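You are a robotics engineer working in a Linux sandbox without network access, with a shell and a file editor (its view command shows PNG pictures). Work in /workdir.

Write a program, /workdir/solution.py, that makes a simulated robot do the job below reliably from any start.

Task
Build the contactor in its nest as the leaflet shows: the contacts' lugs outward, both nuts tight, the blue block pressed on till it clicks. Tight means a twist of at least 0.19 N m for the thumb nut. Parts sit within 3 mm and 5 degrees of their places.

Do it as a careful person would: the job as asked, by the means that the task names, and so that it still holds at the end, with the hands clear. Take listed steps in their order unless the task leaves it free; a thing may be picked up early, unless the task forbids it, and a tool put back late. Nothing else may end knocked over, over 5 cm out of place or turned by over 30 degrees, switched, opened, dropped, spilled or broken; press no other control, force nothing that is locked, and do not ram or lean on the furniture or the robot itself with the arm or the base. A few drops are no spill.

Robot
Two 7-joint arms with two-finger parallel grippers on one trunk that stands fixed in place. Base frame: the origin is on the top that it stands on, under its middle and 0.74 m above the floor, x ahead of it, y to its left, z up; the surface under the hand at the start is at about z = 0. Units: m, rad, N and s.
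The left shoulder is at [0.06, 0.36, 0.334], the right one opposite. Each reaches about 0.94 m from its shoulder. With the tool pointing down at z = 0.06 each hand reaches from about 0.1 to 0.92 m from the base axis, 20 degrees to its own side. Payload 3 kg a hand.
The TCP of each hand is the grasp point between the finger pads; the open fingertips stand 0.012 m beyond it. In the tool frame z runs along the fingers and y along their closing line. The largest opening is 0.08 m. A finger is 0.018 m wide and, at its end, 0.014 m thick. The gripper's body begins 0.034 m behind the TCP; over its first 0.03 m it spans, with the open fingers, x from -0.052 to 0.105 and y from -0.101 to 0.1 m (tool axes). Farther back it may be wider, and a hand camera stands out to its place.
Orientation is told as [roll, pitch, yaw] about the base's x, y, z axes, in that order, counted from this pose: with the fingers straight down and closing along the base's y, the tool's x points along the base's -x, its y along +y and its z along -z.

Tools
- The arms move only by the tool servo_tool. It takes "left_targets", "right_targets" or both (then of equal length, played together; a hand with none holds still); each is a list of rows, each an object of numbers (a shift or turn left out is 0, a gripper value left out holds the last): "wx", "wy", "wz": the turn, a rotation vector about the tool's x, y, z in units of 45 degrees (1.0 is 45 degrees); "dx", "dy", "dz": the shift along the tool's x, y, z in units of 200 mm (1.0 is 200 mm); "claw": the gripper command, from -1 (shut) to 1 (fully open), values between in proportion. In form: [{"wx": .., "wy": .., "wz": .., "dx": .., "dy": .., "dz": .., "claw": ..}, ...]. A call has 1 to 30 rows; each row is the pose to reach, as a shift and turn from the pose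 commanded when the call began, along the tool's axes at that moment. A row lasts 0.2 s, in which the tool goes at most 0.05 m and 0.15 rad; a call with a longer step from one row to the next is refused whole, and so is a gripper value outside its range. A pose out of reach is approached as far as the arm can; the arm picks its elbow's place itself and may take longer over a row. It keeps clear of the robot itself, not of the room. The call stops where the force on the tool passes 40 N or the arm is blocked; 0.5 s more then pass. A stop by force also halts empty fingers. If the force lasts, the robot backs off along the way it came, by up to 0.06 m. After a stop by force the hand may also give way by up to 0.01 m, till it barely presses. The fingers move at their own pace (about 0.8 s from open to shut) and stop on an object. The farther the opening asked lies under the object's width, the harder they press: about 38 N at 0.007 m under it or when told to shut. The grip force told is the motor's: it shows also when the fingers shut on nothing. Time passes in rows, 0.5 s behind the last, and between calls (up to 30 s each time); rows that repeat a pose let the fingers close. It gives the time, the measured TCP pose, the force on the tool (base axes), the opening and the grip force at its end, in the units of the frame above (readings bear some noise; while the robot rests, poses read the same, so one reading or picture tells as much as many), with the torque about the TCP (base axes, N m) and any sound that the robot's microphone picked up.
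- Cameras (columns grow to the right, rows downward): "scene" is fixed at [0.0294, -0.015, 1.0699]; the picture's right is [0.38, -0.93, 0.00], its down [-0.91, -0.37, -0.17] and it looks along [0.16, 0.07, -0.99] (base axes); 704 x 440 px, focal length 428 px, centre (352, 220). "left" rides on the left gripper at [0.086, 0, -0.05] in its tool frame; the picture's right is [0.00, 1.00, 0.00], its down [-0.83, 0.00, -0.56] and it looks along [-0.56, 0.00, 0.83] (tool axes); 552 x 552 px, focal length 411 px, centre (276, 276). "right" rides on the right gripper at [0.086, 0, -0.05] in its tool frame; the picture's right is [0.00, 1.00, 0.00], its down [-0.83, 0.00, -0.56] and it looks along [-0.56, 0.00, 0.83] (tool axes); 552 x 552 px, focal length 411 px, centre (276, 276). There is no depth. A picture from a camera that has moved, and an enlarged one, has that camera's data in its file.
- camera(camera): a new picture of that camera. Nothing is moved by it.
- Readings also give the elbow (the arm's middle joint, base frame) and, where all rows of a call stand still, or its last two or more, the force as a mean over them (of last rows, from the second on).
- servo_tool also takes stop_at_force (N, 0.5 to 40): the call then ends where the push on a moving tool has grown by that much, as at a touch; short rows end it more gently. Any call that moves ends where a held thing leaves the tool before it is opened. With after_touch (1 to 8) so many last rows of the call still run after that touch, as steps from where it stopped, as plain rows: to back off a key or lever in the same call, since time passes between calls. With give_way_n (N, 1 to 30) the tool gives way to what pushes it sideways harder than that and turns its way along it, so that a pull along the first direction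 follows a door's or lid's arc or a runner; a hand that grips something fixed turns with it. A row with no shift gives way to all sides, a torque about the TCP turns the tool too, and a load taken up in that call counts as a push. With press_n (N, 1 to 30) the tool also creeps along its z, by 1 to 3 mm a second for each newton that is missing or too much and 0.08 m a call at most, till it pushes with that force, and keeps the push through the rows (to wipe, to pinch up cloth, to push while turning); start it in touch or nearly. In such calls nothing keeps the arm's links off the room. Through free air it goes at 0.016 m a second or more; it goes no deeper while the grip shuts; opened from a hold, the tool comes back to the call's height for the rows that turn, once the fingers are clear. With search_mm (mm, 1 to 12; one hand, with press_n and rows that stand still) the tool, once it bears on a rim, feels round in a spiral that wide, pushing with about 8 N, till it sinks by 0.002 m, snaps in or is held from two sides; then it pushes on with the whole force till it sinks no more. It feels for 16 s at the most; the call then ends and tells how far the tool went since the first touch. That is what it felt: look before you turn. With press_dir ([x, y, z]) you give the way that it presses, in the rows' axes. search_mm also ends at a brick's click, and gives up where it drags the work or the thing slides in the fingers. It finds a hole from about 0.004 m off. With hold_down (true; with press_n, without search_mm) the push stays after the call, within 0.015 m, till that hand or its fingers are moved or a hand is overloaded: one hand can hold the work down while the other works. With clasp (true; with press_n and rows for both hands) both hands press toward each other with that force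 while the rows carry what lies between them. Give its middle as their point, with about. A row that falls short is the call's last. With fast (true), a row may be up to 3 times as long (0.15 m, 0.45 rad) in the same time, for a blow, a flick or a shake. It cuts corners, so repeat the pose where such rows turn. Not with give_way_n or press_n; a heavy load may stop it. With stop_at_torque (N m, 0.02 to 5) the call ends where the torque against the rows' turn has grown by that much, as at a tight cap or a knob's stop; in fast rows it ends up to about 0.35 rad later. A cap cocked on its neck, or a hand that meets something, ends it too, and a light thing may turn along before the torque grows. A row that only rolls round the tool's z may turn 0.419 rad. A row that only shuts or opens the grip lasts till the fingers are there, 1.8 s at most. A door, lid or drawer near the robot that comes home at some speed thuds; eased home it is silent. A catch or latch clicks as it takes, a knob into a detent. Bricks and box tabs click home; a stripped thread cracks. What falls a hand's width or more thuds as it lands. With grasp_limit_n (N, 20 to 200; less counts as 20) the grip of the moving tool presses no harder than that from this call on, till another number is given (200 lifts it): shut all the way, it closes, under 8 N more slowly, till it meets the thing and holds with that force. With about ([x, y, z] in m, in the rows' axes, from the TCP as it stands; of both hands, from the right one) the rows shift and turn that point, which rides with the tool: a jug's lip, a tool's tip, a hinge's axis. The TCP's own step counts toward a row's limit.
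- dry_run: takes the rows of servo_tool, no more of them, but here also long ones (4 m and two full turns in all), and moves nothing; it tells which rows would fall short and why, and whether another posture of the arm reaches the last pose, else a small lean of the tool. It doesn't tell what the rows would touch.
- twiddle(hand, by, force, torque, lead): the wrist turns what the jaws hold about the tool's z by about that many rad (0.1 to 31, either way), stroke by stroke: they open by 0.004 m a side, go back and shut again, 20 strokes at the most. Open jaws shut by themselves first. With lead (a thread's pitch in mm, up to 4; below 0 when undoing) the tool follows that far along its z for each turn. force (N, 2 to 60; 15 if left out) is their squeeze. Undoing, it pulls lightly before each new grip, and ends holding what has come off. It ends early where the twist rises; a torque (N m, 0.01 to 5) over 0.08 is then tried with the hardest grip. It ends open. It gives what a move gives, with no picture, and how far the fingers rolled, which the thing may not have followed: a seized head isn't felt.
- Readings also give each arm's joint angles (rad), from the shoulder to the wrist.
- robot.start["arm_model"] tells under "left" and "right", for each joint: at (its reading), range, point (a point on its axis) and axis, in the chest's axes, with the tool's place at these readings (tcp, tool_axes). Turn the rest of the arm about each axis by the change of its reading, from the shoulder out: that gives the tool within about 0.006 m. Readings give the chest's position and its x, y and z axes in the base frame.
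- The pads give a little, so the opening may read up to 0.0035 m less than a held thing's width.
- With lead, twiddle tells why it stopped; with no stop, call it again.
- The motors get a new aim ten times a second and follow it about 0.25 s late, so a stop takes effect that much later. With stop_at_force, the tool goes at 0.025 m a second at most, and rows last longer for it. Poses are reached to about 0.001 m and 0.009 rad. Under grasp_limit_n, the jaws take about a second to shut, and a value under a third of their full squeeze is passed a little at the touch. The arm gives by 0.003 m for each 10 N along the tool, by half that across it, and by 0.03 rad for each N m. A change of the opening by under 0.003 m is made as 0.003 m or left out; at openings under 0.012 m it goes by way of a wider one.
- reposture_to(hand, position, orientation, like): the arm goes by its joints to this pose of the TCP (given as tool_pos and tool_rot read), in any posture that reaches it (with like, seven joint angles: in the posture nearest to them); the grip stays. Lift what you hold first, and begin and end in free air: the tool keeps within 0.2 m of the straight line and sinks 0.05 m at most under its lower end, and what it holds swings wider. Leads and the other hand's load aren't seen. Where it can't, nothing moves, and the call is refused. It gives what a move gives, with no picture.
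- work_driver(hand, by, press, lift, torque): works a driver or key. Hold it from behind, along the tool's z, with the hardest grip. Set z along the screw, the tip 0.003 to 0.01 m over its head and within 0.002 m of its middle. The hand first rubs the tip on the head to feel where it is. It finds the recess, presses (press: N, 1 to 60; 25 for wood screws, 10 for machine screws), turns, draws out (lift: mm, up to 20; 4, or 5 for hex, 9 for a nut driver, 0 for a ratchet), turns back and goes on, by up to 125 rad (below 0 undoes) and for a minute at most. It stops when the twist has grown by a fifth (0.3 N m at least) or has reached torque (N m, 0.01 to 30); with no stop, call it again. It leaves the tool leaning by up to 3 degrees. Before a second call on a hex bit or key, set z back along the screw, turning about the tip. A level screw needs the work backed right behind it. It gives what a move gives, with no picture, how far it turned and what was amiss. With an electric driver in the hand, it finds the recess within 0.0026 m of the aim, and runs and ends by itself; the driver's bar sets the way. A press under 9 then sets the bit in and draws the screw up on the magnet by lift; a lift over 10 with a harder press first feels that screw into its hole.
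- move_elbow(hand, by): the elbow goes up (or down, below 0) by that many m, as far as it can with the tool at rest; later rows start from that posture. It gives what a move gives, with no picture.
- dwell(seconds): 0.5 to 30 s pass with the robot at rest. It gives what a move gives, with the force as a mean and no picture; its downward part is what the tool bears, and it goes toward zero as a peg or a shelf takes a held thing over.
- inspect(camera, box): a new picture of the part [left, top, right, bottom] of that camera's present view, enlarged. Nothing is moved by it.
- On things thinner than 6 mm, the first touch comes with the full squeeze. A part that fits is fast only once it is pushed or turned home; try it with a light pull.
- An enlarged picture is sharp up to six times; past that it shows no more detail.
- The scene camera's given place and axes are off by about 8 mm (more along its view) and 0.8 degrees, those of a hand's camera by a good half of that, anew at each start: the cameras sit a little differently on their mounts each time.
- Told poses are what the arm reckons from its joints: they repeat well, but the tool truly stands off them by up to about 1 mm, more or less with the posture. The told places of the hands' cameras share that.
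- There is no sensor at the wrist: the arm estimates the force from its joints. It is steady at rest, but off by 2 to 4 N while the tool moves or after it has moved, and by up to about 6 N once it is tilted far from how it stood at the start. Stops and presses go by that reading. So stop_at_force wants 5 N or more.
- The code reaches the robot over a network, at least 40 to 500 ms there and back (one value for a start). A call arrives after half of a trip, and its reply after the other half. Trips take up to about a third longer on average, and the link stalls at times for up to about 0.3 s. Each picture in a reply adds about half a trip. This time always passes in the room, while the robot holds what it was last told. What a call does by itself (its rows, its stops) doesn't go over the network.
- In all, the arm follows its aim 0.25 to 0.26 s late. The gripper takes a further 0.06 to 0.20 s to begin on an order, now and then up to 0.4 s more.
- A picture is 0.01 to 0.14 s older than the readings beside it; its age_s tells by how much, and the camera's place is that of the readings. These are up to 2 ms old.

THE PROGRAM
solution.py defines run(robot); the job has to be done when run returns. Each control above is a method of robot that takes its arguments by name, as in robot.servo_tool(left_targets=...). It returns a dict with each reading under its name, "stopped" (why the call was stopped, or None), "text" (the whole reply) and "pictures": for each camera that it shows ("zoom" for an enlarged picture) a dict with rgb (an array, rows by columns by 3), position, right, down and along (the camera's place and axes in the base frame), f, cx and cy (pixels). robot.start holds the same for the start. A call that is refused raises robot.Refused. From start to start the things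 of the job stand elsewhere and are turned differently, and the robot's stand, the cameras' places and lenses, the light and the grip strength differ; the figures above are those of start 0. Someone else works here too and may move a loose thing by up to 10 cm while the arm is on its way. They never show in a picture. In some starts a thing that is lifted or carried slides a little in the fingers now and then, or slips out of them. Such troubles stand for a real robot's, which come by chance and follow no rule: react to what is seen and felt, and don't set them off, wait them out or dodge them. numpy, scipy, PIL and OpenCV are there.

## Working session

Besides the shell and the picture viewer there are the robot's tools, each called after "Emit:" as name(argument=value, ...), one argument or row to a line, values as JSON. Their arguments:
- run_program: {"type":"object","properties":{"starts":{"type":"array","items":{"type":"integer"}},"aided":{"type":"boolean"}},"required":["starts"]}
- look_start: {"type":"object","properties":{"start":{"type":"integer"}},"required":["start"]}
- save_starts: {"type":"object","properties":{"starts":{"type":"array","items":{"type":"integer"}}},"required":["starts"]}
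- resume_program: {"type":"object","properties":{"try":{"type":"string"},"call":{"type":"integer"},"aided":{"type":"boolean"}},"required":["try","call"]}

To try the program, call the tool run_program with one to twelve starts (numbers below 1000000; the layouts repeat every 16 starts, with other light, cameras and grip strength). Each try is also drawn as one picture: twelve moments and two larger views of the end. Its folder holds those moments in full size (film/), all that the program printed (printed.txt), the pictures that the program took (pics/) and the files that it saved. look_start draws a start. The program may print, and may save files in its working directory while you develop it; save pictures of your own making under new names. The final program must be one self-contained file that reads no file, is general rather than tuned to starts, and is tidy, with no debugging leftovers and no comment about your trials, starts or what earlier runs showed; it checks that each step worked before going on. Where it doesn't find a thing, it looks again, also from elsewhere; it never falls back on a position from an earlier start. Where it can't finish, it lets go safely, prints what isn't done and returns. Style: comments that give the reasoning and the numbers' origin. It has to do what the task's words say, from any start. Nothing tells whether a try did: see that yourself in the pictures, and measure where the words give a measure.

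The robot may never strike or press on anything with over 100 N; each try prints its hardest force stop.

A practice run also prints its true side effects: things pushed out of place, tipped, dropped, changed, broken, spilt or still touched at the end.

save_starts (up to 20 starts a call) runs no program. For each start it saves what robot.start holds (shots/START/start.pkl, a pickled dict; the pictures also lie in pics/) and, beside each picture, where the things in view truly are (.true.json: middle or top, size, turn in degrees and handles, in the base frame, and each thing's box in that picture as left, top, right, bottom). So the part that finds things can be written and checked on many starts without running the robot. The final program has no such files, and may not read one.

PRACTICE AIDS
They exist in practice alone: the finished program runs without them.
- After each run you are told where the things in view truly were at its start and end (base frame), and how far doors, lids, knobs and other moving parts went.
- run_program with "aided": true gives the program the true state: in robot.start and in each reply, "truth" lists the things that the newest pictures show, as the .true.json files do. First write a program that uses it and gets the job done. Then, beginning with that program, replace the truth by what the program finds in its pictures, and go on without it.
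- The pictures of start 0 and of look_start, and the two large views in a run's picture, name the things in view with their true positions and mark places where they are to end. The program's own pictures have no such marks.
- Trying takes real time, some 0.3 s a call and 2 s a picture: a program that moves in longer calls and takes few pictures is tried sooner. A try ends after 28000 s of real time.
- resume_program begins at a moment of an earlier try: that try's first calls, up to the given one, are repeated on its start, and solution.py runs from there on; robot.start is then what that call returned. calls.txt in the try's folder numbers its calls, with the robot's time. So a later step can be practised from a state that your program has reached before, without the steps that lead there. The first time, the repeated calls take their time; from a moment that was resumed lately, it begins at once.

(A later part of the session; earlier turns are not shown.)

```bash
cd /workdir && cat src/70_plan* src/80_bench*
```

```text
# --------------------------------------------------------- seats and grips

# Each step of the leaflet: the part; what it is set on; how high over its seat it first meets a pin or
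# wall, and how high it is clear of all near it (mm); and its seats in the frame (x, y, z in mm, and degrees).
Step = namedtuple("Step", "kind base entry clear seats")
STEPS = [
    Step("coil", "frame", 34, 48, [(0, 0, 12, 0)]),
    Step("spring", "frame", 6, 22, [(0, 0, 39.9, 0)]),
    Step("carrier", "frame", 5, 68, [(0, 0, 54.5, 0)]),
    Step("rail", "frame", 8, 34, [(0, y, 66, 0) for y in (-30, 30)]),
    Step("contact", "rail", 12, 28, [(x, y, 75.9, yaw) for y, yaw in ((-30, 0), (30, 180)) for x in (-30, 0, 30)]),
    Step("bridge", "carrier", 11.5, 26, [(x, 0, 82.9, 0) for x in (-30, 0, 30)]),
    Step("chute", "frame", 44, 58, [(0, 0, 75.9, 0)]),
    Step("nut", "frame", 12, 26, [(x, 0, 107.8, 0) for x in (-58, 58)]),
    Step("block", "chute", 7, 24, [(0, 0, 107.8, 0)]),
]
STEP_OF = {step.kind: step for step in STEPS}

# Where a part is pinched: x and y on the part, the closing line's direction (degrees), the width
# there, and the heights of the fingertips and of the top of the pinched faces.  The first list
# leaves room for the fingers at the seat, the best first; the second is only good for fetching.
PINCHES = {
    "coil": ([(0, 0, 90, 42, 21, 28), (6, 0, 90, 42, 22, 28)], []),
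    "spring": ([(0, 0, 90, 31.6, 4, 14)], []),
    "carrier": ([(0, 0, 90, 17.8, 16, 28)], [(0, 0, 0, 73.8, 16, 28), (30, 0, 90, 17.8, 16, 28), (30, 0, 0, 5, 30, 38)]),
    # Across its width a finger would land on the carrier, so a rail goes by its outer studs.
    "rail": ([(0, 0, 0, 65, 15, 21)], [(x, 0, 90, 25.9, 3, 10) for x in (0, 30, 55)] + [(30, 0, 0, 5, 15, 21)]),
    # The lug is the only grip that leaves room for the neighbours; the tips stay over the stud.
    "contact": ([(0, -16.5, 90, 2.9, 12, 19)], [(0, -14, 0, 20.8, 2.5, 19)]),
    "bridge": ([(0, 0, 90, 45.8, 5, 11), (0, 0, 0, 15.8, 5.5, 11), (0, 13, 0, 15.8, 5.5, 11)], []),
    "chute": ([(0, 0, 90, 49.9, 22, 32)], [(55, 0, 90, 49.9, 15, 32), (0, 0, 0, 22, 33, 39)]),
    "nut": ([(0, 0, 90, 24.4, 6, 14)], []),
    "block": ([(0, 0, 90, 32, 12, 26), (0, 0, 0, 39.8, 12, 26)], []),
}
# Leans of the hand about its closing line; below 0 the camera goes up.  Steep ones reach in by an arm's foot.
LEANS = (0, -15, 15, -30, 27, -40, -48, -55, -60)
# How far a part may be let slide down its stud or post where the fingers cannot follow, in mm.
DROPS = {"coil": (0, 2), "contact": (1, 2.5), "bridge": (1, 2.5, 4.5, 6.5)}

# The most that a hand can lean either way with its fingertips near the mat.  A part that is turned
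# through the 80 degrees between them is well past its tipping point, and falls the rest of the way.
TURN_OVER = {30: -50, -50: 30}

# T: the hand's pose in the part's frame.  leaves: the part's pose over a spot as it is let go there.
# rest: how it then lies.
Grip = namedtuple("Grip", "T width opening cost leaves rest")
# target: the part's pose at the end.  drop: how far over its seat it is let go; None where it goes on the mat.
Plan = namedtuple("Plan", "arm part grip target drop", defaults=(None, None))


def symmetries(kind):
    return [flat(yaw=angle * DEG) for angle in range(0, 360, PERIODS[kind] or 20)]


def pinching(lean, tips):
    """A leaning hand with its pads' middle (8 mm past the TCP) over the origin, and its fingertips' height (mm).

    They are as low as asked, unless that would bring the palm within 4 mm of the mat.
    """
    axes = turn(y=lean * DEG)
    corner = 12 * axes[2, 2] + 9 * abs(axes[0, 2])
    height = max(tips + corner, 4 - (PALM @ axes[2]).min() / MM)
    return pose(np.array([8 * axes[0, 2], 0, height]) * MM, axes), height - corner


def jaws_for(width):
    """Under 12 mm the jaws would go by way of a wider opening anyway."""
    return min(WIDE, max(15, width + 10))


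@lru_cache(None)
def upright_grips(kind, fetching):
    """All grips on an upright part; for fetching the hand may also lean, about its closing line."""
    seating, others = PINCHES[kind]
    found = {}
    for rank, (x, y, line, width, tips, top) in enumerate(seating + others * fetching):
        for lean in LEANS if fetching else (0,):
            hand, lowest = pinching(lean, tips)
            for twin, side in itertools.product(symmetries(kind), BOTH) if lowest <= top - 5 else ():
                T = twin @ flat(x * MM, y * MM, 0, (line + 90 * side) * DEG) @ hand
                grip = Grip(T, width, jaws_for(width), 0.6 * rank + abs(lean) / 20, np.eye(4), 0)
                found[(np.round(T, 4) + 0.0).tobytes()] = grip
    return list(found.values())


@lru_cache(None)
def fallen_grips(kind, number):
    """Grips on a fallen part: those that can turn it back, and dearer ones that can only fetch it."""
    rest, found = rests(kind)[number], []
    twins = symmetries(kind) if abs(rest.T[2, 2]) > 0.95 else [np.eye(4)]
    for side, lean in itertools.product(BOTH, (*TURN_OVER, 0, -15, 15, -30)):
        heading = flat(*rest.point[:2] * MM, 0, np.arctan2(*rest.axis[1::-1]) + side * 90 * DEG)
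        T = inv(rest.T) @ heading @ pinching(lean, max(2.5, rest.point[2] - 8))[0]
        cost, leaves, after = 6 + abs(lean) / 20, rest.T, number
        if lean in TURN_OVER and (TURN_OVER[lean] - lean) * (heading[:3, 1] @ rest.axis) < 0:
            hand = heading @ pinching(TURN_OVER[lean], 2.5)[0]
            leaves = grounded(kind, (hand @ inv(T))[:3, :3])
            cost, leaves, after = 0, raised(leaves, max(0.0, (hand - leaves @ T)[2, 3])), rest.back
        found += [Grip(twin @ T, rest.width, jaws_for(rest.width), cost, leaves @ inv(twin), after) for twin in twins]
    return found


def grips(part, fetching=True):
    """Only an upright part can go straight to its seat."""
    if part.rest():
        return fallen_grips(part.kind, part.rest()) * fetching
    return upright_grips(part.kind, fetching)


def strain_cost(strain):
    """Near the limit it rises steeply, as a dry run is then likely to fail."""
    return 1.5 * strain ** 4 + 80 * max(0.0, strain - 0.93)


def picks(relief, arm, T, choice):
    """The grips that an arm has reach and room for on a part at T, each with its cost."""
    if not choice:
        return
    hands = np.array([T @ grip.T for grip in choice])
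    strains = np.maximum(arm.strain(hands), arm.strain(raised(hands, 0.045)))
    for grip, hand, strain in zip(choice, hands, strains):
        tightness = relief.tightness(arm, hand, grip.opening) if strain <= 1 else None
        if tightness is not None:
            yield grip.cost + tightness + strain_cost(strain), grip


def seatings(relief, arm, kind, grip, seat):
    """The ways to set a part that is held by this grip on a seat, each with its cost, pose and drop."""
    for twin in symmetries(kind):
        hand = seat @ twin @ grip.T
        strain = arm.strain([hand, raised(hand, 0.08)]).max()
        for drop in DROPS.get(kind, (0,)) if strain <= 1 else ():
            tightness = relief.tightness(arm, raised(hand, drop * MM), release(grip))
            if tightness is not None:
                yield tightness + 0.5 * drop + strain_cost(strain), seat @ twin, drop * MM
                break


def release(grip):
    return min(grip.opening, max(13, grip.width + 6))


def direct_plans(relief, arm, part, seats):
    """Plans that take a part straight to one of these seats, each with its cost."""
    for cost, grip in picks(relief, arm, part.T, grips(part, False)):
        for seat in seats:
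            for more, target, drop in seatings(relief, arm, part.kind, grip, seat):
                spin = abs(wrap(yaw_of(target) - yaw_of(part.T)))
                yield cost + more + 0.2 * spin, Plan(arm, part, grip, target, drop)


def first(plans):
    return next((plan for plan in plans if plan), None)


def cheapest(rated, count=None):
    return [plan for _, plan in sorted(rated, key=rating_of)[:count]]


def free_spots(relief, kind, near, shunned):
    """Poses on bare mat between the arms' feet, where the mat is sure to be: roomy and near ones first.

    shunned lists places to keep away from, each with its distance.
    """
    x, y = np.meshgrid(np.arange(0.12, 0.5, 0.02), np.arange(-0.32, 0.33, 0.02))
    spots = np.c_[x.ravel(), y.ravel()]
    for place, distance in shunned:
        spots = spots[norm(spots - place[:2], axis=1) > distance]
    cells = np.round((spots - relief.FIRST) / MM).astype(int)
    room = cv2.distanceTransform(np.uint8(relief.grown[0] == 0), cv2.DIST_L2, 3)[cells[:, 1], cells[:, 0]] * MM
    shape = SHAPES[kind]
    order = np.argsort(0.1 * norm(spots - near[:2], axis=1) - np.minimum(room, 0.05 + shape.high[0]))
    poses = (flat(*spots[i], 0, angle * DEG) for i in order[:120:4] for angle in range(0, 360, 30))
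    return [T for T in poses if relief.under(carry(T, shape.points[::4]), 12).max() == 0]


# --------------------------------------------------- knowing what is where

DOWN = -34.28 * DEG         # the lean at which a hand's camera looks straight down
# Where the camera goes to survey the mat: x, y and height.  The first four cover it;
# the rest see past the arms' feet, the post and the frame, and out to the arms' reach.
STATIONS = [(0.28, 0.45, 0.55), (0.28, 0.15, 0.55), (0.28, -0.15, 0.55), (0.28, -0.45, 0.55),
            (0.16, -0.1, 0.42), (0.45, -0.15, 0.5), (0.45, -0.6, 0.5), (0.16, -0.65, 0.5),
            (0.16, 0.1, 0.42), (0.45, 0.15, 0.5), (0.45, 0.6, 0.5), (0.16, 0.65, 0.5)]


def viewpoint(point, yaw, distance, lean=0.0):
    """The hand's pose from which its camera looks at a point."""
    axes = turn(z=yaw) @ turn(y=lean)
    return pose(point - axes @ (CAMERA[:3, 3] + distance * CAMERA[:3, 2]), axes)


class Bench:
    """What stands where, and the ways of the arms among it."""

    def __init__(self, robot):
        self.robot = robot
        self.arms = [Arm(robot, hand) for hand in ("left", "right")]
        self.frame = self.nest = self.leaflet = None
        self.loose, self.placed = [], []
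        self.fallen = set()     # the kinds of which a part may lie another way up

    @property
    def assembly(self):
        return [self.frame, self.nest, *self.placed] if self.frame else []

    @property
    def fixed(self):
        return self.assembly + [self.leaflet] * bool(self.leaflet)

    def relief(self):
        return Relief(self.fixed + self.loose)

    def wanted(self):
        """How many of each kind have still to be built in."""
        return Counter({step.kind: len(step.seats) for step in STEPS}) - Counter(part.kind for part in self.placed)

    def missing(self):
        return self.wanted() - Counter(part.kind for part in self.loose)

    def travel(self, arm, goal, opening=None, load=None, relief=None):
        """Takes the hand to goal by a clear way, if there is one that the arm can follow."""
        self.clear_for(arm)
        way = (relief or self.relief()).route(arm, arm.aim, goal, load)
        if way is None or not arm.can(thinned(way)):
            return False
        arm.move(way, opening)
        return True

    def park(self, arm):
        if not arm.parked:
            way = self.relief().route(arm, arm.aim, arm.home)
            if way is not None and arm.can(thinned(way)):
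                arm.move(way)
            else:       # going by its joints, the hand may sink 0.05 m; the leaflet is 0.27 m high
                arm.rise(max(0.0, 0.4 - arm.aim[2, 3]))
            arm.unwind()

    def clear_for(self, arm):
        for other in self.arms:
            if other is not arm:
                self.park(other)

    def survey(self, stations):
        for x, y, height in stations:
            arm = self.arms[y < 0]
            if self.travel(arm, viewpoint((x, y, 0), np.pi, height, DOWN), WIDE):
                yield arm.look_closely()

    def take_stock(self):
        """Finds the frame and the leaflet, gauges the cameras on the frame, and then finds the parts."""
        for arm in self.arms:
            arm.rise(max(0.0, 0.4 - arm.aim[2, 3]))
            arm.unwind()
        views, stands = [], []
        for view in self.survey(STATIONS):
            views.append(view)
            stands += find(view, ["stand"], [])
            self.leaflet = find_leaflet(views) if len(views) >= 4 else None
            if self.leaflet and max(stands, key=rating_of, default=(0,))[0] > 0.45:
                break
        else:
            raise Trouble("the frame or the leaflet is not to be seen")
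        T = max(stands, key=rating_of)[1].T
        self.frame, self.nest = Thing("frame", T), Thing("nest", T)
        for arm in reversed(self.arms):
            self.gauge(arm)
        for view in views:
            view.T = view.told @ view.arm.mount
        self.leaflet = find_leaflet(views) or self.leaflet
        fit(views, {self.leaflet: spread(4, 4, 0, 0, 0, 1.5)}, reaches=(8, 6, 4, 3))
        self.merge(found for view in views for found in find(view, self.wanted(), self.fixed))
        self.search(self.wanted(), STATIONS[4:])

    def gauge(self, arm):
        """Measures how the camera truly sits on the hand, from views of the frame from all round."""
        middle = carry(self.frame.T, (0, 0, 0.04))
        outward = np.r_[unit(middle[:2] - arm.shoulder[:2]), 0]
        relief, views = self.relief(), []
        for roll, distance in ((80, 0.33), (10, 0.26), (-70, 0.33), (-150, 0.26)):
            yaw = np.arctan2(-outward[1], -outward[0]) + arm.side * roll * DEG
            for shift, more in itertools.product((0, 0.05, 0.1), (0, 0.06)):
                T = viewpoint(middle + shift * outward, yaw, distance + more)
                if arm.strain([T])[0] < 1 and relief.tightness(arm, T, WIDE) == 0 and self.travel(arm, T, WIDE, None, relief):
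                    views.append(arm.look())
                    break
        stand = Thing("stand", self.frame.T)
        mount, sureness = calibrated(views, stand)
        if sureness < 0.45:
            raise Trouble(f"the {arm.hand} camera could not be gauged on the frame")
        arm.mount = arm.mount @ mount
        self.frame.T = self.nest.T = stand.T
        fit(views, {self.frame: spread(0.7, 0.7, 0, 0, 0, 0.7), self.nest: spread(0.7, 0.7, 0, 0, 0, 0.7)})

    def merge(self, finds):
        """Adds the best rated finds to the loose parts; a second find in the same place is the same part."""
        for rating, part in sorted(finds, key=rating_of, reverse=True):
            middle = carry(part.T, part.shape.middle)
            near = any(other.shape.near(carry(inv(other.T), middle), 6 * MM) for other in self.loose)
            if not near and (rating > 0.6 or rating > 0.45 and part.kind in self.missing()):
                self.loose.append(part)

    def note(self, view, held=()):
        """Brings the loose parts up to date with a picture: forgets those that are gone, adds those that have come."""
        around, doubted = [*self.fixed, *held], []
        signs = evidence(view, around)
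        for part in [part for part in self.loose if view.inside(view.project(part.corners())).all()]:
            trial = Thing(part.kind, part.T)
            sureness = settle(view, trial, around + [other for other in self.loose if other is not part], 5)
            filled, _, colour = likeness(view, trial, signs)
            if filled > 0.75 and colour > 0.5 and sureness > 0.4:
                part.T = trial.T if MM * view.scale(part.T[:3, 3]) > 1.2 else part.T
            elif np.mean(signs[silhouette(view, [part]) > 0] == 0) < 0.15:      # not merely hidden
                self.loose.remove(part)
                doubted += [part] * bool(likeness(view, part, signs)[0] > 0.2)
        self.merge(find(view, self.wanted(), around + self.loose, self.fallen))
        # Where something still stands and nothing better was found, the old part is kept.
        self.merge((0.5, part) for part in doubted)

    def reconsider(self, view, part):
        """Judges anew, from close by, which way up a part lies."""
        others = [*self.fixed, *(other for other in self.loose if other is not part)]
        for rating, thing in find(view, [part.kind], others, self.fallen):
            change = inv(part.T) @ thing.T
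            turned = min(norm(untwist(change @ twin)[3:]) for twin in symmetries(part.kind)) > 15 * DEG
            if rating > 0.6 and turned and part.shape.near(carry(change, part.shape.middle), 6 * MM):
                part.T = thing.T

    def search(self, kinds, stations=STATIONS):
        """Looks over the mat till no part of these kinds is missing; says whether that came about."""
        looks = self.survey(stations)
        while set(kinds) & set(self.missing()):
            view = next(looks, None)
            if view is None:
                return False
            self.note(view)
        return True

    def register(self, view, held=()):
        """Corrects a view by the frame, so that it tells places on the frame truly."""
        told, hands, others = view.T, [*view.fingers, *held], [*self.placed, *held]
        inside = [inv(told) @ thing.T for thing in hands]
        # The arm stands off its told pose by a few millimetres, differently in each posture.
        stand, play = Thing("stand", inv(view.arm.slack) @ self.frame.T), spread(1.5, 1.5, 1.5, 0.12, 0.12, 0.12)
        fit([view], {stand: play}, others, (2.5, 1.8, 1.2, 0.9))
        sureness = support(view, stand, others)
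        if sureness < 0.65:
            best, T = best_fit(view, stand, stand.T @ lattice(span(5, 1.3), span(5, 1.3), span(1, 2), 0, 0, 0), play, others, 0.7)
            stand.T = T if best > sureness + 0.05 else stand.T
        view.T = self.frame.T @ inv(stand.T) @ told
        settled = {part: spread(0.3, 0.3, 0.2, 0.2, 0.2, 0.3) for part in self.placed}
        fit([view], {self.frame: None, self.nest: spread(0.3, 0.3, 0, 0, 0, 0.2), **settled}, held, (1.2, 0.9, 0.7, 0.5), play)
        for thing, T in zip(hands, inside):
            thing.T = view.T @ T
        view.arm.slack = view.T @ inv(told)
```

```bash
cd /workdir && ls runs/024_start1 | head -30; sed -n '620,640p' runs/024_start1/calls.txt | cut -c1-260; cat dev/e7.py | head -80
```

```text
calls.txt
dev.log
film
film.png
pics
printed.txt
rec.pkl
solution.py
state
620 1092.6 s servo_tool
621 1093.1 s camera
622 1096.2 s servo_tool
623 1096.7 s camera
624 1159.9 s twiddle
625 1160.4 s camera
626 1162.5 s servo_tool
627 1223.5 s twiddle
628 1224.0 s camera
629 1226.0 s servo_tool
630 1261.1 s twiddle
631 1261.5 s camera
632 1263.5 s servo_tool
633 1282.4 s twiddle
634 1298.7 s twiddle
635 1322.6 s twiddle
636 1335.0 s twiddle
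637 1336.4 s servo_tool
638 1338.2 s servo_tool
639 1338.7 s camera
640 1340.1 s dry_run
STEPS[:] = [s for s in STEPS if s.kind in ('rail', 'chute', 'nut', 'block')]
Bench.wanted = lambda self: Counter(dict(coil=1, spring=1, carrier=1, rail=2, contact=6, bridge=3, chute=1, nut=2, block=1)) - Counter(part.kind for part in self.placed)
Job.make_room = lambda self: None
def st(arm, tag):
    r = arm.reply; LOG(tag, 't', r['time'], p3(arm.told()), 'z %.1f' % (arm.told()[2, 3] * 1e3), 'F', arm.read('wrist_force'), 'M', arm.read('ft_torque'), 'open %.1f' % arm.opening, r.get('fingers rolled'), r.get('strokes'), r.get('heard'), r['stopped'])
def nuts(arm):
    r = P.camera(camera=arm.hand); LOG('      ', [(t['centre'], t['yaw']) for t in r.get('truth', []) if 'nut' in t['name'] and t['centre'][2] > 0.1])
N = [0]
def tighten(self, plan):
    arm = plan.arm; N[0] += 1; st(arm, 'begin'); nuts(arm)
    for _ in range(8):
        arm.reply = self.robot.twiddle(hand=arm.hand, by=31, force=(30 if N[0] == 1 else 15), torque=(0.08 if N[0] == 1 else 0.3), lead=0.8)
        st(arm, 'twiddle'); nuts(arm)
        if arm.reply['stopped']: break
    arm.aim = arm.told(); arm.servo([arm.aim] * 3); st(arm, 'open'); arm.grip(0); arm.servo([arm.aim] * 3); st(arm, 'shut')
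    for i in range(14):
        arm.servo([arm.aim @ flat(yaw=(-2.5 if N[0] == 1 else 1.5) * DEG * (1 if i < 6 or N[0] == 2 else 3))] * 4); st(arm, 'roll')
        if i % 3 == 2: nuts(arm)
        if N[0] == 2 and i == 6: break
Job.tighten = tighten
def press(self, plan):
    arm = plan.arm; st(arm, 'before')
    arm.servo([arm.aim] * 15, press_n=20); st(arm, 'pressed')
    arm.reply = self.robot.dwell(seconds=1); st(arm, 'dwell')
    arm.servo([arm.aim] * 3); st(arm, 'still')
    for i in range(5):
        arm.servo([raised(arm.aim, 2 * MM)] * 3); st(arm, 'up')
Job.press = press
```

```bash
cd /workdir && for s in 3 6 8; do echo == $s; awk '/PICK nut/{f=1} f' runs/024_start$s/dev.log | grep  "screw\|SITS nut\|twiddle\|>>\|PICK nut" | head -26 | cut -c1-210; done; cat dev/e8.py | head -60; ls runs
```

```text
== 3
 576 PICK nut right (425,-447,-0) -0d w 24.4 hand (425,-447,18) -120d -> (58,0,108) -100d drop 0.0 rest 0 0
 596    screw (31, 0.08) False 17.279 z 126.6
 597    SITS nut 0.1 0.1 2.9 0.0 0.2 -0.0 sup 0.93 pic 185
 599    screw (31, 0.08) False 15.708 z 124.2
 600    SITS nut -0.7 0.7 1.5 0.5 0.6 0.0 sup 0.94 pic 186
 602    [twiddle stopped: the twist at the wrist rose to the torque asked for]
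 602    screw (31, 0.08) True 4.538 z 125.4
 603    SITS nut 0.1 -0.6 1.0 -0.4 -0.3 0.0 sup 0.93 pic 187
 605    screw (2, 0.3) False 2.007 z 125.1
 606    screw (2, 0.3) False 2.007 z 124.4
 607    screw (2, 0.27) False 2.007 z 123.2
 608    [twiddle stopped: the twist at the wrist rose to the torque asked for]
 608    screw (2, 0.24) True 0.908 z 122.6
 611    SITS nut 0.6 1.0 -0.5 0.7 -0.3 0.0 sup 1.00 pic 188
 615 PICK nut left (178,-58,0) 0d w 24.4 hand (178,-58,18) 160d -> (-58,0,108) -100d drop 0.0 rest 0 0
 638    screw (31, 0.08) False 20.246 z 130.8
 639    SITS nut 0.2 0.3 2.6 0.1 0.2 0.0 sup 0.95 pic 197
 641    screw (31, 0.08) False 12.566 z 128.3
 642    SITS nut 0.3 -0.3 1.3 -0.4 -0.2 -0.0 sup 0.92 pic 198
 644    [twiddle stopped: the twist at the wrist rose to the torque asked for]
 644    screw (31, 0.08) True 5.288 z 127.7
 645    SITS nut 0.4 0.1 0.6 -0.3 -0.3 0.0 sup 0.98 pic 199
 647    screw (2, 0.3) False 2.007 z 127.3
 648    [twiddle stopped: the twist at the wrist rose to the torque asked for]
 648    screw (2, 0.3) True 1.763 z 127.5
 651    SITS nut 0.2 -0.3 0.5 -0.4 -0.5 0.0 sup 0.93 pic 200
== 6
 677 PICK nut right (470,-344,-0) 0d w 24.4 hand (470,-344,18) -120d -> (58,0,108) -80d drop 0.0 rest 0 0
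 711    screw (31, 0.08) False 17.453 z 127.3
 712    SITS nut 0.4 -0.0 2.9 -0.2 0.2 -0.0 sup 0.94 pic 213
 714    screw (31, 0.08) False 15.708 z 124.9
 715    SITS nut 0.2 0.3 1.1 0.0 0.5 -0.0 sup 0.94 pic 214
 717    [twiddle stopped: the twist at the wrist rose to the torque asked for]
 717    screw (31, 0.08) True 4.084 z 125.5
 718    SITS nut 0.2 0.6 -1.3 -0.3 -0.2 -0.0 sup 0.88 pic 215
 720    [twiddle stopped: the twist at the wrist rose to the torque asked for]
 720    screw (2, 0.3) True 1.065 z 124.6
 723    SITS nut 0.1 1.3 -0.7 0.2 -0.4 0.0 sup 0.89 pic 216
 724 PICK nut right (365,-359,0) 0d w 24.4 hand (365,-359,18) 0d -> (-58,-0,108) -80d drop 0.0 rest 0 0
 767    screw (31, 0.08) False 17.471 z 126.2
 768    SITS nut 1.5 1.1 0.5 0.6 -0.7 -0.0 sup 0.13 pic 235
 768 >> Setback: the nut is not to be seen on its stud
 932 >> Setback: no nut is to be seen on the mat
1010 >> Setback: no nut is to be seen on the mat
1088 >> Setback: no nut is to be seen on the mat
1166 >> Setback: no nut is to be seen on the mat
1244 >> Setback: no nut is to be seen on the mat
1322 >> Setback: no nut is to be seen on the mat
1400 >> Setback: no nut is to be seen on the mat
1400 >> NOT FINISHED no further nut could be built in
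== 8
 623 PICK nut left (387,-204,0) -0d w 24.4 hand (387,-204,18) 20d -> (-58,-0,108) -80d drop 0.0 rest 0 0
 643    screw (31, 0.08) False 17.279 z 128.2
 644    SITS nut -0.2 0.3 3.4 -0.1 0.3 -0.0 sup 0.87 pic 191
 646    screw (31, 0.08) False 15.882 z 127.5
 647    SITS nut -0.2 0.3 1.4 -0.2 -0.3 -0.0 sup 0.88 pic 192
 649    [twiddle stopped: the twist at the wrist rose to the torque asked for]
 649    screw (31, 0.08) True 4.102 z 125.9
 650    SITS nut 0.0 1.2 2.8 0.3 1.0 -0.0 sup 0.20 pic 193
 650 >> Setback: the nut is not to be seen on its stud
 748 PICK nut right (386,-358,-0) -0d w 24.4 hand (386,-358,18) -80d -> (58,-0,108) -80d drop 0.0 rest 0 0
 766    screw (31, 0.08) False 18.85 z 129.5
 767    SITS nut 0.0 0.8 3.5 0.2 -0.3 -0.0 sup 0.95 pic 253
 769    screw (31, 0.08) False 15.708 z 127.2
 770    SITS nut -0.3 0.9 1.6 0.1 -0.3 -0.0 sup 0.95 pic 254
 772    [twiddle stopped: the twist at the wrist rose to the torque asked for]
 772    screw (31, 0.08) True 5.445 z 124.7
 773    SITS nut -0.4 0.3 0.3 -0.3 0.1 0.0 sup 0.91 pic 255
 775    screw (2, 0.3) False 2.007 z 125.6
 776    screw (2, 0.3) False 2.007 z 125.3
 777    screw (2, 0.27) False 2.007 z 124.9
 778    [twiddle stopped: the twist at the wrist rose to the torque asked for]
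 778    screw (2, 0.24) True 0.035 z 124.7
 781    SITS nut -0.5 0.4 0.7 0.2 -0.2 -0.0 sup 0.96 pic 256
 863 >> Setback: no nut is to be seen on the mat
 941 >> Setback: no nut is to be seen on the mat
1019 >> Setback: no nut is to be seen on the mat
def run(robot):
    global P, _log
    P = Proxy(robot); _log = open('dev.log', 'w')
    P.start = pickle.load(open('/workdir/shots/0/start.pkl', 'rb')); arm = Arm(P, 'right')
    arm.reply = P.dwell(seconds=0.5); arm.aim = arm.told()
    def nut():
        r = P.camera(camera=arm.hand); return [(t['centre'][2], t['yaw']) for t in r.get('truth', []) if 'nut' in t['name'] and t['centre'][1] > 0.08 and t['centre'][2] > 0.1]
    def tw(torque, by=31):
        r = arm.reply = P.twiddle(hand=arm.hand, by=by, force=15, torque=torque, lead=0.8); arm.aim = arm.told()
        LOG('twiddle', torque, r.get('fingers rolled'), r.get('strokes'), r.get('heard'), 'z %.1f' % (arm.aim[2, 3] * 1e3), nut())
    def step(angle):
        home = arm.aim; arm.grip(0); m0 = arm.read('ft_torque')[2]
        arm.servo([home @ flat(yaw=-angle * DEG)] * 2); m1 = arm.read('ft_torque')[2]; g = arm.read('grasp_force'); o = arm.opening; h = arm.reply.get('heard')
        arm.servo([arm.aim] * 4); m2 = arm.read('ft_torque')[2]
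        arm.grip(34); m3 = arm.read('ft_torque')[2]
        LOG('step', angle, 'M', m0, m1, m2, m3, 'twist %.2f' % (m1 - m3), 'grip', g, 'open %.1f' % o, h, nut()); arm.move([home])
    tw(0.08)
    for i in range(12): step(12)
    for t in (0.3, 0.4, 0.5, 0.7, 1.0):
        tw(t, 3); step(12)
002_start1
003_start7
004_start7
005_start7
006_start7
007_start9
008_start7
009_start12
009_start5
009_start6
010_start7
011_start7
012_start7
013_start7
014_start7
015_start7
016_start0
016_start2
017_start0
017_start2
018_start2
019_start2
020_start1
020_start14
020_start3
020_start4
020_start5
020_start6
020_start7
020_start8
021_start7
022_start3
023_start1
023_start3
023_start4
024_start1
024_start14
024_start3
024_start4
024_start5
024_start6
024_start7
024_start8
```

```bash
cd /workdir && for r in 017_start0 017_start2; do echo == $r; grep "twiddle\|roll\|shut\|open\|begin\|\[(" runs/$r/dev.log | grep -v "held\|took" | cut -c1-220 | head -50; done; for r in 018_start2 019_start2; do echo == $r; cut -c1-200 runs/$r/dev.log | head -40; done
```

```text
== 017_start0
  59 stock leaflet (596,102,-0) 89d missing {} 18 [('bridge', '(369,-78,-0) 96d'), ('contact', '(396,34,-0) 64d'), ('bridge', '(366,-148,-0) 145d'), ('contact', '(301,14,-0) 18d'), ('rail', '(78,166,-0) 91d'), ('nut', '(
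left_opening: 0.0559
right_opening: 0.0382
fingers rolled: 16.93
left_opening: 0.0559
right_opening: 0.0378
fingers rolled: 15.708
 601    [twiddle stopped: the twist at the wrist rose to the torque asked for]
left_opening: 0.0559
right_opening: 0.0372
fingers rolled: 7.435
left_opening: 0.0302
right_opening: 0.0365
fingers rolled: 19.373
left_opening: 0.0302
right_opening: 0.0374
fingers rolled: 15.708
 655    [twiddle stopped: the twist at the wrist rose to the torque asked for]
left_opening: 0.0302
right_opening: 0.0372
fingers rolled: 14.8
left_opening: 0.0302
right_opening: 0.0393
== 017_start2
  59 stock leaflet (584,125,-0) 98d missing {} 18 [('contact', '(177,108,-0) -172d'), ('nut', '(266,-162,-0) -0d'), ('bridge', '(343,-218,-0) 96d'), ('rail', '(251,203,-0) 166d'), ('coil', '(418,326,-0) 73d'), ('nut', '(
left_opening: 0.0374
right_opening: 0.0129
fingers rolled: 18.151
left_opening: 0.0374
right_opening: 0.0129
fingers rolled: 15.708
 481    [twiddle stopped: the twist at the wrist rose to the torque asked for]
left_opening: 0.0374
right_opening: 0.0129
fingers rolled: 6.336
left_opening: 0.0304
right_opening: 0.0363
fingers rolled: 18.326
left_opening: 0.0304
right_opening: 0.0374
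fingers rolled: 15.708
 508    [twiddle stopped: the twist at the wrist rose to the torque asked for]
left_opening: 0.0304
right_opening: 0.0371
fingers rolled: 4.468
left_opening: 0.0304
right_opening: 0.0394
== 018_start2
  43 gauge right 2.5 -1.8 -12.8 0.3 -0.1 0.2 frame 298.9 50.0 -0.1 0.0 -0.0 89.8 nest 0.0 0.1 -0.0 -0.0 0.0 0.0
  59 gauge left -0.1 1.9 -0.9 0.7 -0.2 -0.0 frame 300.2 48.5 -0.1 0.0 -0.0 89.9 nest -0.0 -0.1 -0.0 0.0 0.0 0.0
  59 stock leaflet (584,127,-0) 98d missing {} 18 [('nut', '(265,-163,-0) -0d'), ('bridge', '(343,-218,-0) 97d'), ('coil', '(418,326,-0) 73d'), ('contact', '(408,-124,0) -146d'), ('block', '(232,-81,-
  59 checkpoint cpu 15
  64 PICK rail right (251,203,-0) 166d w 65 hand (251,203,27) -104d -> (0,30,66) 180d drop 0.0
  72    took 0.1 -0.6 0.4 -0.2 -0.2 0.1 z 0.7 sup 0.74 open 63.6 pic 28
  76    held -0.4 -0.6 -1.1 -0.2 -1.0 2.2 sup 0.74 open 63.6 pic 29
  76       off 1.4 -2.3 33.3 1.0 -0.2 2.0 frame sup 0.83 F [-0.4, 1.1, 0.1]
  78    held -0.4 -0.6 -1.1 -0.2 -1.1 2.2 sup 0.70 open 63.6 pic 30
  78       off 0.4 0.1 15.7 -0.0 -0.4 0.5 frame sup 0.86 F [0.5, 0.3, -0.5]
  80    held -0.4 -0.6 -1.1 -0.2 -1.0 2.2 sup 0.73 open 63.6 pic 31
  80       off 0.5 -0.4 9.8 -0.1 0.1 0.0 frame sup 0.87 F [-0.4, 0.4, -0.5]
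  81    [servo_tool stopped: stopped in row 7 (right hand): the force on the tool changed by as much as was asked; the ]
  82    held -0.4 -0.6 -1.0 -0.2 -1.4 2.1 sup 0.72 open 63.6 pic 32
  82       off -0.5 0.2 0.1 0.2 -0.0 -0.0 frame sup 0.87 F [0.1, 1.6, 0.1]
  85 >> rail sits [-0.4  0.2 -0.   0.4 -0.  -0.1] 0.79
  85 checkpoint cpu 17
  86 PICK rail right (226,335,0) 110d w 65 hand (226,335,27) 20d -> (-0,-30,66) 0d drop 0.0
  93    took 1.0 -0.6 -0.1 -0.2 0.0 -0.1 z 0.7 sup 0.70 open 63.6 pic 35
  97    held 0.9 -0.6 -0.1 -0.2 -0.1 -0.1 sup 0.82 open 63.6 pic 36
  97       off -2.2 -0.5 32.9 -0.1 0.3 0.1 frame sup 0.87 F [0.0, 0.6, 0.2]
  99    held 0.9 -0.6 -0.0 -0.2 -0.1 -0.1 sup 0.79 open 63.6 pic 37
  99       off 0.8 -0.2 15.6 -0.5 -0.2 0.1 frame sup 0.82 F [-0.3, -0.1, -0.3]
 101    held 0.9 -0.6 -0.1 -0.2 -0.2 -0.1 sup 0.85 open 63.6 pic 38
 101       off -0.9 -0.4 10.3 -0.1 -0.1 0.0 frame sup 0.81 F [0.5, 1.1, 0.6]
 103    held 0.9 -0.6 -0.1 -0.3 -0.2 -0.1 sup 0.83 open 63.6 pic 39
 103       off 0.6 -0.4 11.0 -0.2 -0.1 0.1 frame sup 0.84 F [0.3, -0.3, -1.1]
 104    [servo_tool stopped: stopped in row 8 (right hand): the force on the tool changed by as much as was asked; the ]
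 105    held 0.9 -0.6 -0.0 -0.3 -0.3 -0.1 sup 0.80 open 63.6 pic 40
 105       off -0.2 -0.4 0.4 -0.3 0.0 -0.0 frame sup 0.84 F [-0.3, 1.2, 0.2]
 108 >> rail sits [-0.2 -0.6  0.6 -0.1  0.1 -0.1] 0.81
 108 checkpoint cpu 18
 113 PICK chute left (390,198,-0) 60d w 49.9 hand (390,198,34) 60d -> (0,-0,76) 0d drop 0.0
 120    took -0.6 -0.1 0.4 0.3 -0.0 0.1 z 0.5 sup 0.91 open 49.5 pic 43
 124    held -0.6 -0.1 0.4 0.3 0.0 0.1 sup 0.88 open 49.5 pic 44
 124       off -2.0 0.0 58.6 0.4 -0.1 -0.0 frame sup 0.83 F [1.2, 2.0, 1.4]
 126    held -0.6 -0.1 0.4 0.3 0.0 0.1 sup 0.88 open 49.5 pic 45
 126       off -0.2 -0.0 50.9 -0.1 -0.2 -0.1 frame sup 0.78 F [0.1, 1.5, -0.9]
 128    held -0.6 -0.1 0.4 0.3 0.0 0.1 sup 0.90 open 49.5 pic 46
 128       off -0.4 -0.1 46.8 -0.1 -0.1 -0.1 frame sup 0.80 F [1.3, 0.9, 0.9]
== 019_start2
   2    [twiddle stopped: the twist at the wrist rose to the torque asked for]
   3 twiddle 0.08 4.102 4 None z 121.5 [(0.115, -78.0)]
   8 step 12 M -0.01 0.08 0.06 0.02 twist 0.06 grip 34.0 open 24.2 None [(0.115, -90.0)]
  14 step 12 M 0.0 0.02 0.0 -0.01 twist 0.03 grip 34.2 open 23.4 None [(0.115, -101.0)]
  20 step 12 M 0.0 0.19 0.14 0.13 twist 0.06 grip 34.2 open 23.0 None [(0.115, -101.0)]
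  26 step 12 M 0.08 0.18 0.16 0.14 twist 0.04 grip 34.3 open 23.0 None [(0.115, -102.0)]
  32 step 12 M 0.09 0.01 -0.04 -0.12 twist 0.13 grip 34.0 open 23.4 None [(0.115, -102.0)]
  38 step 12 M 0.04 0.18 0.1 0.15 twist 0.03 grip 34.2 open 23.0 None [(0.115, -102.0)]
  44 step 12 M 0.07 -0.12 -0.03 0.02 twist -0.14 grip 34.0 open 23.4 None [(0.115, -102.0)]
  50 step 12 M 0.09 0.08 -0.02 0.05 twist 0.03 grip 34.2 open 23.4 None [(0.115, -102.0)]
  56 step 12 M 0.15 0.06 0.08 0.12 twist -0.06 grip 33.8 open 23.4 None [(0.115, -101.0)]
  62 step 12 M 0.11 0.12 0.18 0.22 twist -0.10 grip 34.3 open 23.4 None [(0.115, -101.0)]
  68 step 12 M 0.11 0.02 -0.03 0.02 twist 0.00 grip 34.4 open 23.4 None [(0.115, -101.0)]
  74 step 12 M -0.03 -0.09 -0.1 -0.08 twist -0.01 grip 33.8 open 23.4 None [(0.115, -101.0)]
  76    [twiddle stopped: the twist at the wrist rose to the torque asked for]
  77 twiddle 0.3 1.1 2 None z 121.0 [(0.115, -122.0)]
  82 step 12 M 0.03 0.16 0.0 -0.07 twist 0.23 grip 34.0 open 23.4 None [(0.115, -134.0)]
  85 twiddle 0.4 3.002 3 None z 120.5 [(0.115, -135.0)]
  90 step 12 M 0.0 0.01 -0.11 -0.17 twist 0.18 grip 34.0 open 24.2 None [(0.115, -135.0)]
  93 twiddle 0.5 3.002 3 None z 120.2 [(0.115, -135.0)]
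  98 step 12 M -0.14 0.33 0.13 -0.03 twist 0.36 grip 33.9 open 23.8 None [(0.115, -139.0)]
 101 twiddle 0.7 3.002 3 None z 120.4 [(0.115, -140.0)]
 106 step 12 M -0.04 -0.04 -0.09 0.06 twist -0.10 grip 33.8 open 23.4 None [(0.115, -140.0)]
 109 twiddle 1.0 3.002 2 None z 120.2 [(0.115, -140.0)]
 114 step 12 M -0.04 0.09 0.02 -0.06 twist 0.15 grip 33.9 open 24.2 None [(0.115, -141.0)]
```

```bash
cd /workdir && grep -n "def nut_model" -A14 src/20_models.py; cat src/25_shapes.py; cat dev/ov.py dev/h.py dev/e9.py
```

```text
172:def nut_model():
173-    body = prism(circle(0, 0, 24.4, 4, 16), circle(0, 0, 24.4, 14, 16))
174-    return [{**rod(0, 0, 24.4, 4, 14), "planes": body["planes"], "corners": body["corners"]}, rod(0, 0, 12, 0, 4),
175-            hoop(0, 0, 24.4, 4), hoop(0, 0, 24.4, 14), hoop(0, 0, 5.6, 14)]
176-
177-
178-def block_model():
179-    """Four screws on top, and underneath the pocket that takes the chute's head."""
180-    pieces = [box(0, 0, 39.8, 32, 0, 26.2), {"wires": [(a, b, 0) for a, b in box(0, 0, 22.8, 12.8, 0, 7)["edges"][:4]]}]
181-    return pieces + [hoop(s * 11, t * 9, diameter, z) for s in BOTH for t in BOTH
182-                     for diameter, z in ((8.6, 26.2), (5.4, 28.2))]
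183-
184-
185-def skin(pieces, spacing):
186-    """Points all over the faces of box-like pieces."""
SHAPES = {"frame": Shape(frame_model(), 2.5), "nest": Shape(nest_model(), 3),
          "stand": Shape(frame_model() + nest_model(), 3), "leaflet": Shape(leaflet_model(), 5),
          "coil": Shape(coil_model()), "spring": Shape(spring_model()), "carrier": Shape(carrier_model()),
          "rail": Shape(rail_model()), "contact": Shape(contact_model(), 1), "bridge": Shape(bridge_model(), 1),
          "chute": Shape(chute_model()), "nut": Shape(nut_model(), 1), "block": Shape(block_model())}

# The turn after which a thing looks the same again, in degrees; round things have none.
PERIODS = {"stand": 180, "leaflet": 180, "coil": 90, "spring": 0, "carrier": 180, "rail": 180,
           "contact": 360, "bridge": 180, "chute": 180, "nut": 0, "block": 180}

# Typical colours, as log(red / green) and log(blue / green).
TINTS = {"stand": (0.02, -0.03), "coil": (0.1, -0.2), "spring": (-0.05, -0.03), "carrier": (1.0, -0.05),
         "rail": (0.02, -0.03), "contact": (0.5, -0.35), "bridge": (0.55, -0.35), "chute": (0.05, -0.12),
         "nut": (0.25, -0.85), "block": (-0.3, 0.35)}



# A part that has fallen lies turned about its x or its y axis.  For each such axis: the angles at
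# which it can rest (degrees), a point where it can be pinched along that axis, and its width there.
X, Y = np.eye(3)[:2]
FALLS = {
    "coil": [(X, (90,), (0, 0, 14), 40)],
    "spring": [(X, (90,), (0, 0, 7), 31.6)],
    "carrier": [(X, (90,), (0, 0, 25), 73.8)],
    "rail": [(X, (90,), (0, 0, 26), 65)],
    "contact": [(X, (90, 207), (0, -12, 5), 20.8), (Y, (90,), (0, -16.5, 14), 2.9), (-Y, (90,), (0, -16.5, 14), 2.9)],
    "bridge": [(Y, (90, 180), (0, 0, 5), 45.8), (X, (90,), (0, 0, 5), 15.8)],
    "chute": [(X, (90,), (0, 0, 44), 22)],
    "nut": [(X, (90, 180), (0, 0, 9), 24.4)],
    "block": [(X, (90, 180), (0, 0, 13), 39.8), (Y, (90,), (0, 0, 13), 32)],
}
# T is the part's pose over its spot on the mat; a turn back about the axis leads to the rest numbered back.
Rest = namedtuple("Rest", "T axis point width back")


def grounded(kind, axes):
    """The pose of a part that is turned like this, with its middle over the origin and its lowest corner on the mat."""
    shape = SHAPES[kind]
    return pose((*-axes[:2] @ shape.middle, -(np.vstack(shape.hulls) @ axes[2]).min()), axes)


@lru_cache(None)
def rests(kind):
    """The ways in which a thing can lie on the mat; number 0 is upright."""
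    found = [Rest(np.eye(4), None, None, None, 0)]
    for axis, angles, point, width in FALLS.get(kind, ()):
        for i, angle in enumerate(angles):
            T = grounded(kind, turn(*axis * angle * DEG))
            found.append(Rest(T, axis, carry(T, np.array(point) * MM) / MM, width, len(found) - 1 if i else 0))
    return found

# overlay: ov.py RUN pic[,pic..] [zoom] [cols] [crop x0,y0,x1,y1]
exec(open('/workdir/dev/h.py').read())
run=glob.glob('/workdir/runs/'+sys.argv[1]+'*')[0]; REC=pickle.load(open(run+'/rec.pkl','rb'))
k=float(sys.argv[3]) if len(sys.argv)>3 else 1; ims=[]
for n in eval('['+sys.argv[2]+']'):
    f=sorted(glob.glob(f'{run}/pics/*.png'),key=lambda f:int(os.path.basename(f).split('_')[0]))[n-(0 if glob.glob(f'{run}/pics/000_scene.png') else 2)]; v=View(loadpic(f)); rs=[r for r in REC if r['pic']==n]
    im=cv2.resize(gam(v.rgb,0.7),None,fx=k,fy=k,interpolation=cv2.INTER_CUBIC)
    if rs and 'zoom' not in f:
        r=rs[-1]; v.T=r['T']; v.fingers=[Thing('fingers',r['fingers'],None,finger_shape(round(r['opening'])))]
        th=[Thing(*t) for t in r['things']]
        (os.environ.get('ONLY') or draw(v,th[r['n']:],th,im,k,(255,255,0))); draw(v,th[:r['n']],th,im,k,(0,255,255))
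    if len(sys.argv)>5:
        a,b,c,d=(int(x*k) for x in eval(sys.argv[5])); im=im[b:d,a:c].copy()
    cv2.putText(im,str(n),(5,15),0,0.5,(255,255,255),1); ims.append(im)
sheet(ims,'/workdir/view/a.png',int(sys.argv[4]) if len(sys.argv)>4 else min(3,len(ims)))
# dev helper: loads the current sources
import glob,sys,pickle,json,time,os
sys.path.insert(0,'/workdir/dev')
for _f in sorted(glob.glob('/workdir/src/*.py')): exec(compile(open(_f).read(),_f,'exec'))
from sheet import sheet,gam
from PIL import Image
np.set_printoptions(precision=3,suppress=True,linewidth=200)
def loadpic(path):
    p=json.load(open(path[:-4]+'.json')); p['rgb']=np.array(Image.open(path).convert('RGB')); return p
def draw(view,things,others=(),im=None,k=1,col=(255,0,255)):
    if im is None: im=cv2.resize(gam(view.rgb,0.7),None,fx=k,fy=k,interpolation=cv2.INTER_CUBIC)
    for t in things:
        keep=view.visible(t,[*things,*others])
        if len(keep):
            px=view.measure(t,keep,1)[1]
            for p in ((px+0.5)*k-0.5).round().astype(int):
                if 0<=p[0]<im.shape[1] and 0<=p[1]<im.shape[0]: im[p[1],p[0]]=col
    return im
def pp(T): 
    return f"({T[0,3]*1e3:.1f},{T[1,3]*1e3:.1f},{T[2,3]*1e3:.1f}) yaw {yaw_of(T)/DEG:.1f} tilt {tilt_of(T)/DEG:.1f}"
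def recview(run,r):
    fs=sorted(glob.glob(f'{run}/pics/*.png'),key=lambda f:int(os.path.basename(f).split('_')[0]))
    v=View(loadpic(fs[r['pic']-(0 if glob.glob(f'{run}/pics/000_scene.png') else 2)])); v.T=r['T']
    v.fingers=[Thing('fingers',r['fingers'],None,finger_shape(round(r['opening'])))]; return v
def f6(T): return ' '.join(f'{v:.1f}' for v in untwist(T) / spread(1, 1, 1, 1, 1, 1))
def run(robot):
    global P, _log, JOB
    P = Proxy(robot); _log = open('dev.log', 'w')
    job = JOB = Job(P)
    for arm in job.arms:
        arm.rise(max(0.0, 0.4 - arm.aim[2, 3])); arm.unwind()
    st = pickle.load(open('/workdir/runs/020_start3/state/536.pkl', 'rb'))
    st['arms'] = [{}, {}]
    restore(job, st)
    plan = job.next_plan(STEP_OF['bridge']); arm = plan.arm
    _print(arm.hand, p3(hover(plan)))
    job.travel(arm, hover(plan), plan.grip.opening); _print(arm.reply['text'][:700])
    try: arm.move([raised(arm.aim, -0.033)])
    except Trouble as t: _print(t)
    _print(arm.reply['text'][:700])
```

```bash
cd /workdir && python3 dev/ov.py 024_start6 "233,234,235" 2 3 "(130,150,430,480)" && cp view/a.png view/b.png && python3 dev/ov.py 024_start8 "191,192,193" 2 3 "(130,150,430,480)"; awk '/ 724 PICK nut/{f=1} f' runs/024_start6/dev.log | head -48 | cut -c1-130
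```

```text
 724 PICK nut right (365,-359,0) 0d w 24.4 hand (365,-359,18) 0d -> (-58,-0,108) -80d drop 0.0 rest 0 0
 732    took 0.9 -0.3 0.5 -0.1 -0.0 0.0 z 0.8 sup 0.90 open 23.4 pic 218
 736    held 0.7 -0.3 0.5 -0.1 -0.0 0.0 sup 0.91 open 23.4 pic 219
 736       off 1.8 -1.1 27.1 -0.3 -0.2 0.0 frame sup 0.79 F [-2.3, -1.2, 3.1]
 738    held 0.5 -0.3 0.4 -0.1 -0.0 0.0 sup 0.94 open 23.4 pic 220
 738       off -0.6 0.7 20.0 0.4 -0.2 0.0 frame sup 0.79 F [-0.5, -0.9, 0.9]
 740    held 0.5 -0.3 0.3 -0.1 0.0 -0.0 sup 0.96 open 23.4 pic 221
 740       off 0.5 0.3 14.0 -0.3 -0.1 0.0 frame sup 0.78 F [-1.4, -1.0, 1.9]
 741    [servo_tool stopped: stopped in row 5 (right hand): the force on the tool changed by as much as was asked; the ]
 742    held 0.5 -0.3 0.3 -0.1 0.2 -0.0 sup 0.96 open 23.4 pic 222
 742       off 1.1 -0.4 11.0 -0.2 0.0 0.0 frame sup 0.79 F [-0.4, 1.0, 2.2]
 744    held 0.4 -0.3 0.3 -0.1 0.2 -0.0 sup 0.94 open 23.4 pic 223
 744       off 0.5 -0.7 14.5 -0.2 0.1 0.0 frame sup 0.79 F [-1.6, -1.3, -0.8]
 746    held 0.4 -0.3 0.3 -0.1 0.3 -0.0 sup 0.97 open 23.4 pic 224
 746       off -0.5 0.4 14.2 -0.2 0.2 0.0 frame sup 0.80 F [-0.7, -0.5, -0.2]
 747    [servo_tool stopped: stopped in row 4 (right hand): the force on the tool changed by as much as was asked; the ]
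 748    held 0.4 -0.3 0.3 -0.1 0.3 -0.0 sup 0.96 open 23.4 pic 225
 748       off -0.8 0.2 9.8 -0.2 0.2 0.1 frame sup 0.78 F [-1.7, -0.9, 1.5]
 750    held 0.3 -0.3 0.3 -0.1 0.4 -0.0 sup 0.94 open 23.4 pic 226
 750       off -0.1 1.0 14.9 -0.1 0.2 0.0 frame sup 0.78 F [-1.1, -0.9, 2.6]
 752    held 0.3 -0.3 0.2 -0.1 0.4 -0.0 sup 0.97 open 23.4 pic 227
 752       off 0.5 -0.8 14.4 -0.1 0.3 0.0 frame sup 0.79 F [-1.1, -1.1, 0.7]
 754    held 0.3 -0.3 0.2 -0.1 0.4 -0.0 sup 0.95 open 23.4 pic 228
 754       off 1.2 -0.2 15.1 -0.1 0.2 0.0 frame sup 0.79 F [-0.9, -2.7, 2.1]
 755    [servo_tool stopped: stopped in row 5 (right hand): the force on the tool changed by as much as was asked; the ]
 756    held 0.4 -0.3 0.3 -0.1 0.6 -0.0 sup 0.95 open 23.4 pic 229
 756       off 0.9 0.7 10.8 -0.1 0.5 0.0 frame sup 0.80 F [-1.9, -2.2, 2.6]
 758    held 0.4 -0.3 0.3 -0.1 0.8 -0.0 sup 0.95 open 23.4 pic 230
 758       off 0.8 0.6 14.5 -0.0 0.6 0.1 frame sup 0.78 F [-1.1, -0.4, 2.1]
 760    held 0.4 -0.3 0.3 -0.1 0.8 -0.0 sup 0.94 open 23.4 pic 231
 760       off -0.8 -0.8 14.2 0.2 0.3 0.0 frame sup 0.81 F [-1.0, -0.3, 2.1]
 762    held 0.4 -0.3 0.3 -0.1 0.9 -0.0 sup 0.95 open 23.4 pic 232
 762       off -0.7 0.8 14.0 -0.1 0.0 0.0 frame sup 0.81 F [-1.8, -2.1, 2.3]
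 764    held 0.4 -0.3 0.3 -0.1 0.9 -0.0 sup 0.93 open 23.4 pic 233
 764       off -0.9 -0.7 14.7 -0.2 0.1 0.0 frame sup 0.77 F [-0.8, -3.3, 2.5]
 765    [servo_tool stopped: stopped in row 9 (right hand): the force on the tool changed by as much as was asked; the ]
 766    held 0.7 -0.4 0.1 -0.1 1.1 -0.0 sup 0.90 open 23.1 pic 234
 766       off -1.1 -0.3 4.3 0.1 0.0 -0.0 frame sup 0.82 F [-0.8, -1.1, 2.1]
 767    screw (31, 0.08) False 17.471 z 126.2
 768    SITS nut 1.5 1.1 0.5 0.6 -0.7 -0.0 sup 0.13 pic 235
 768 >> Setback: the nut is not to be seen on its stud
 768 RECOVER at (300,-58,126) 90d gripping False
 772    [dry] row 2, 3, 4, 5, 6 (row 2: the arm would meet the robot's body; short by 0.008 m and 0.384 rad; 
 854 checkpoint cpu 116
 932 >> Setback: no nut is to be seen on the mat
 932 checkpoint cpu 120
1010 >> Setback: no nut is to be seen on the mat
1010 checkpoint cpu 124
```

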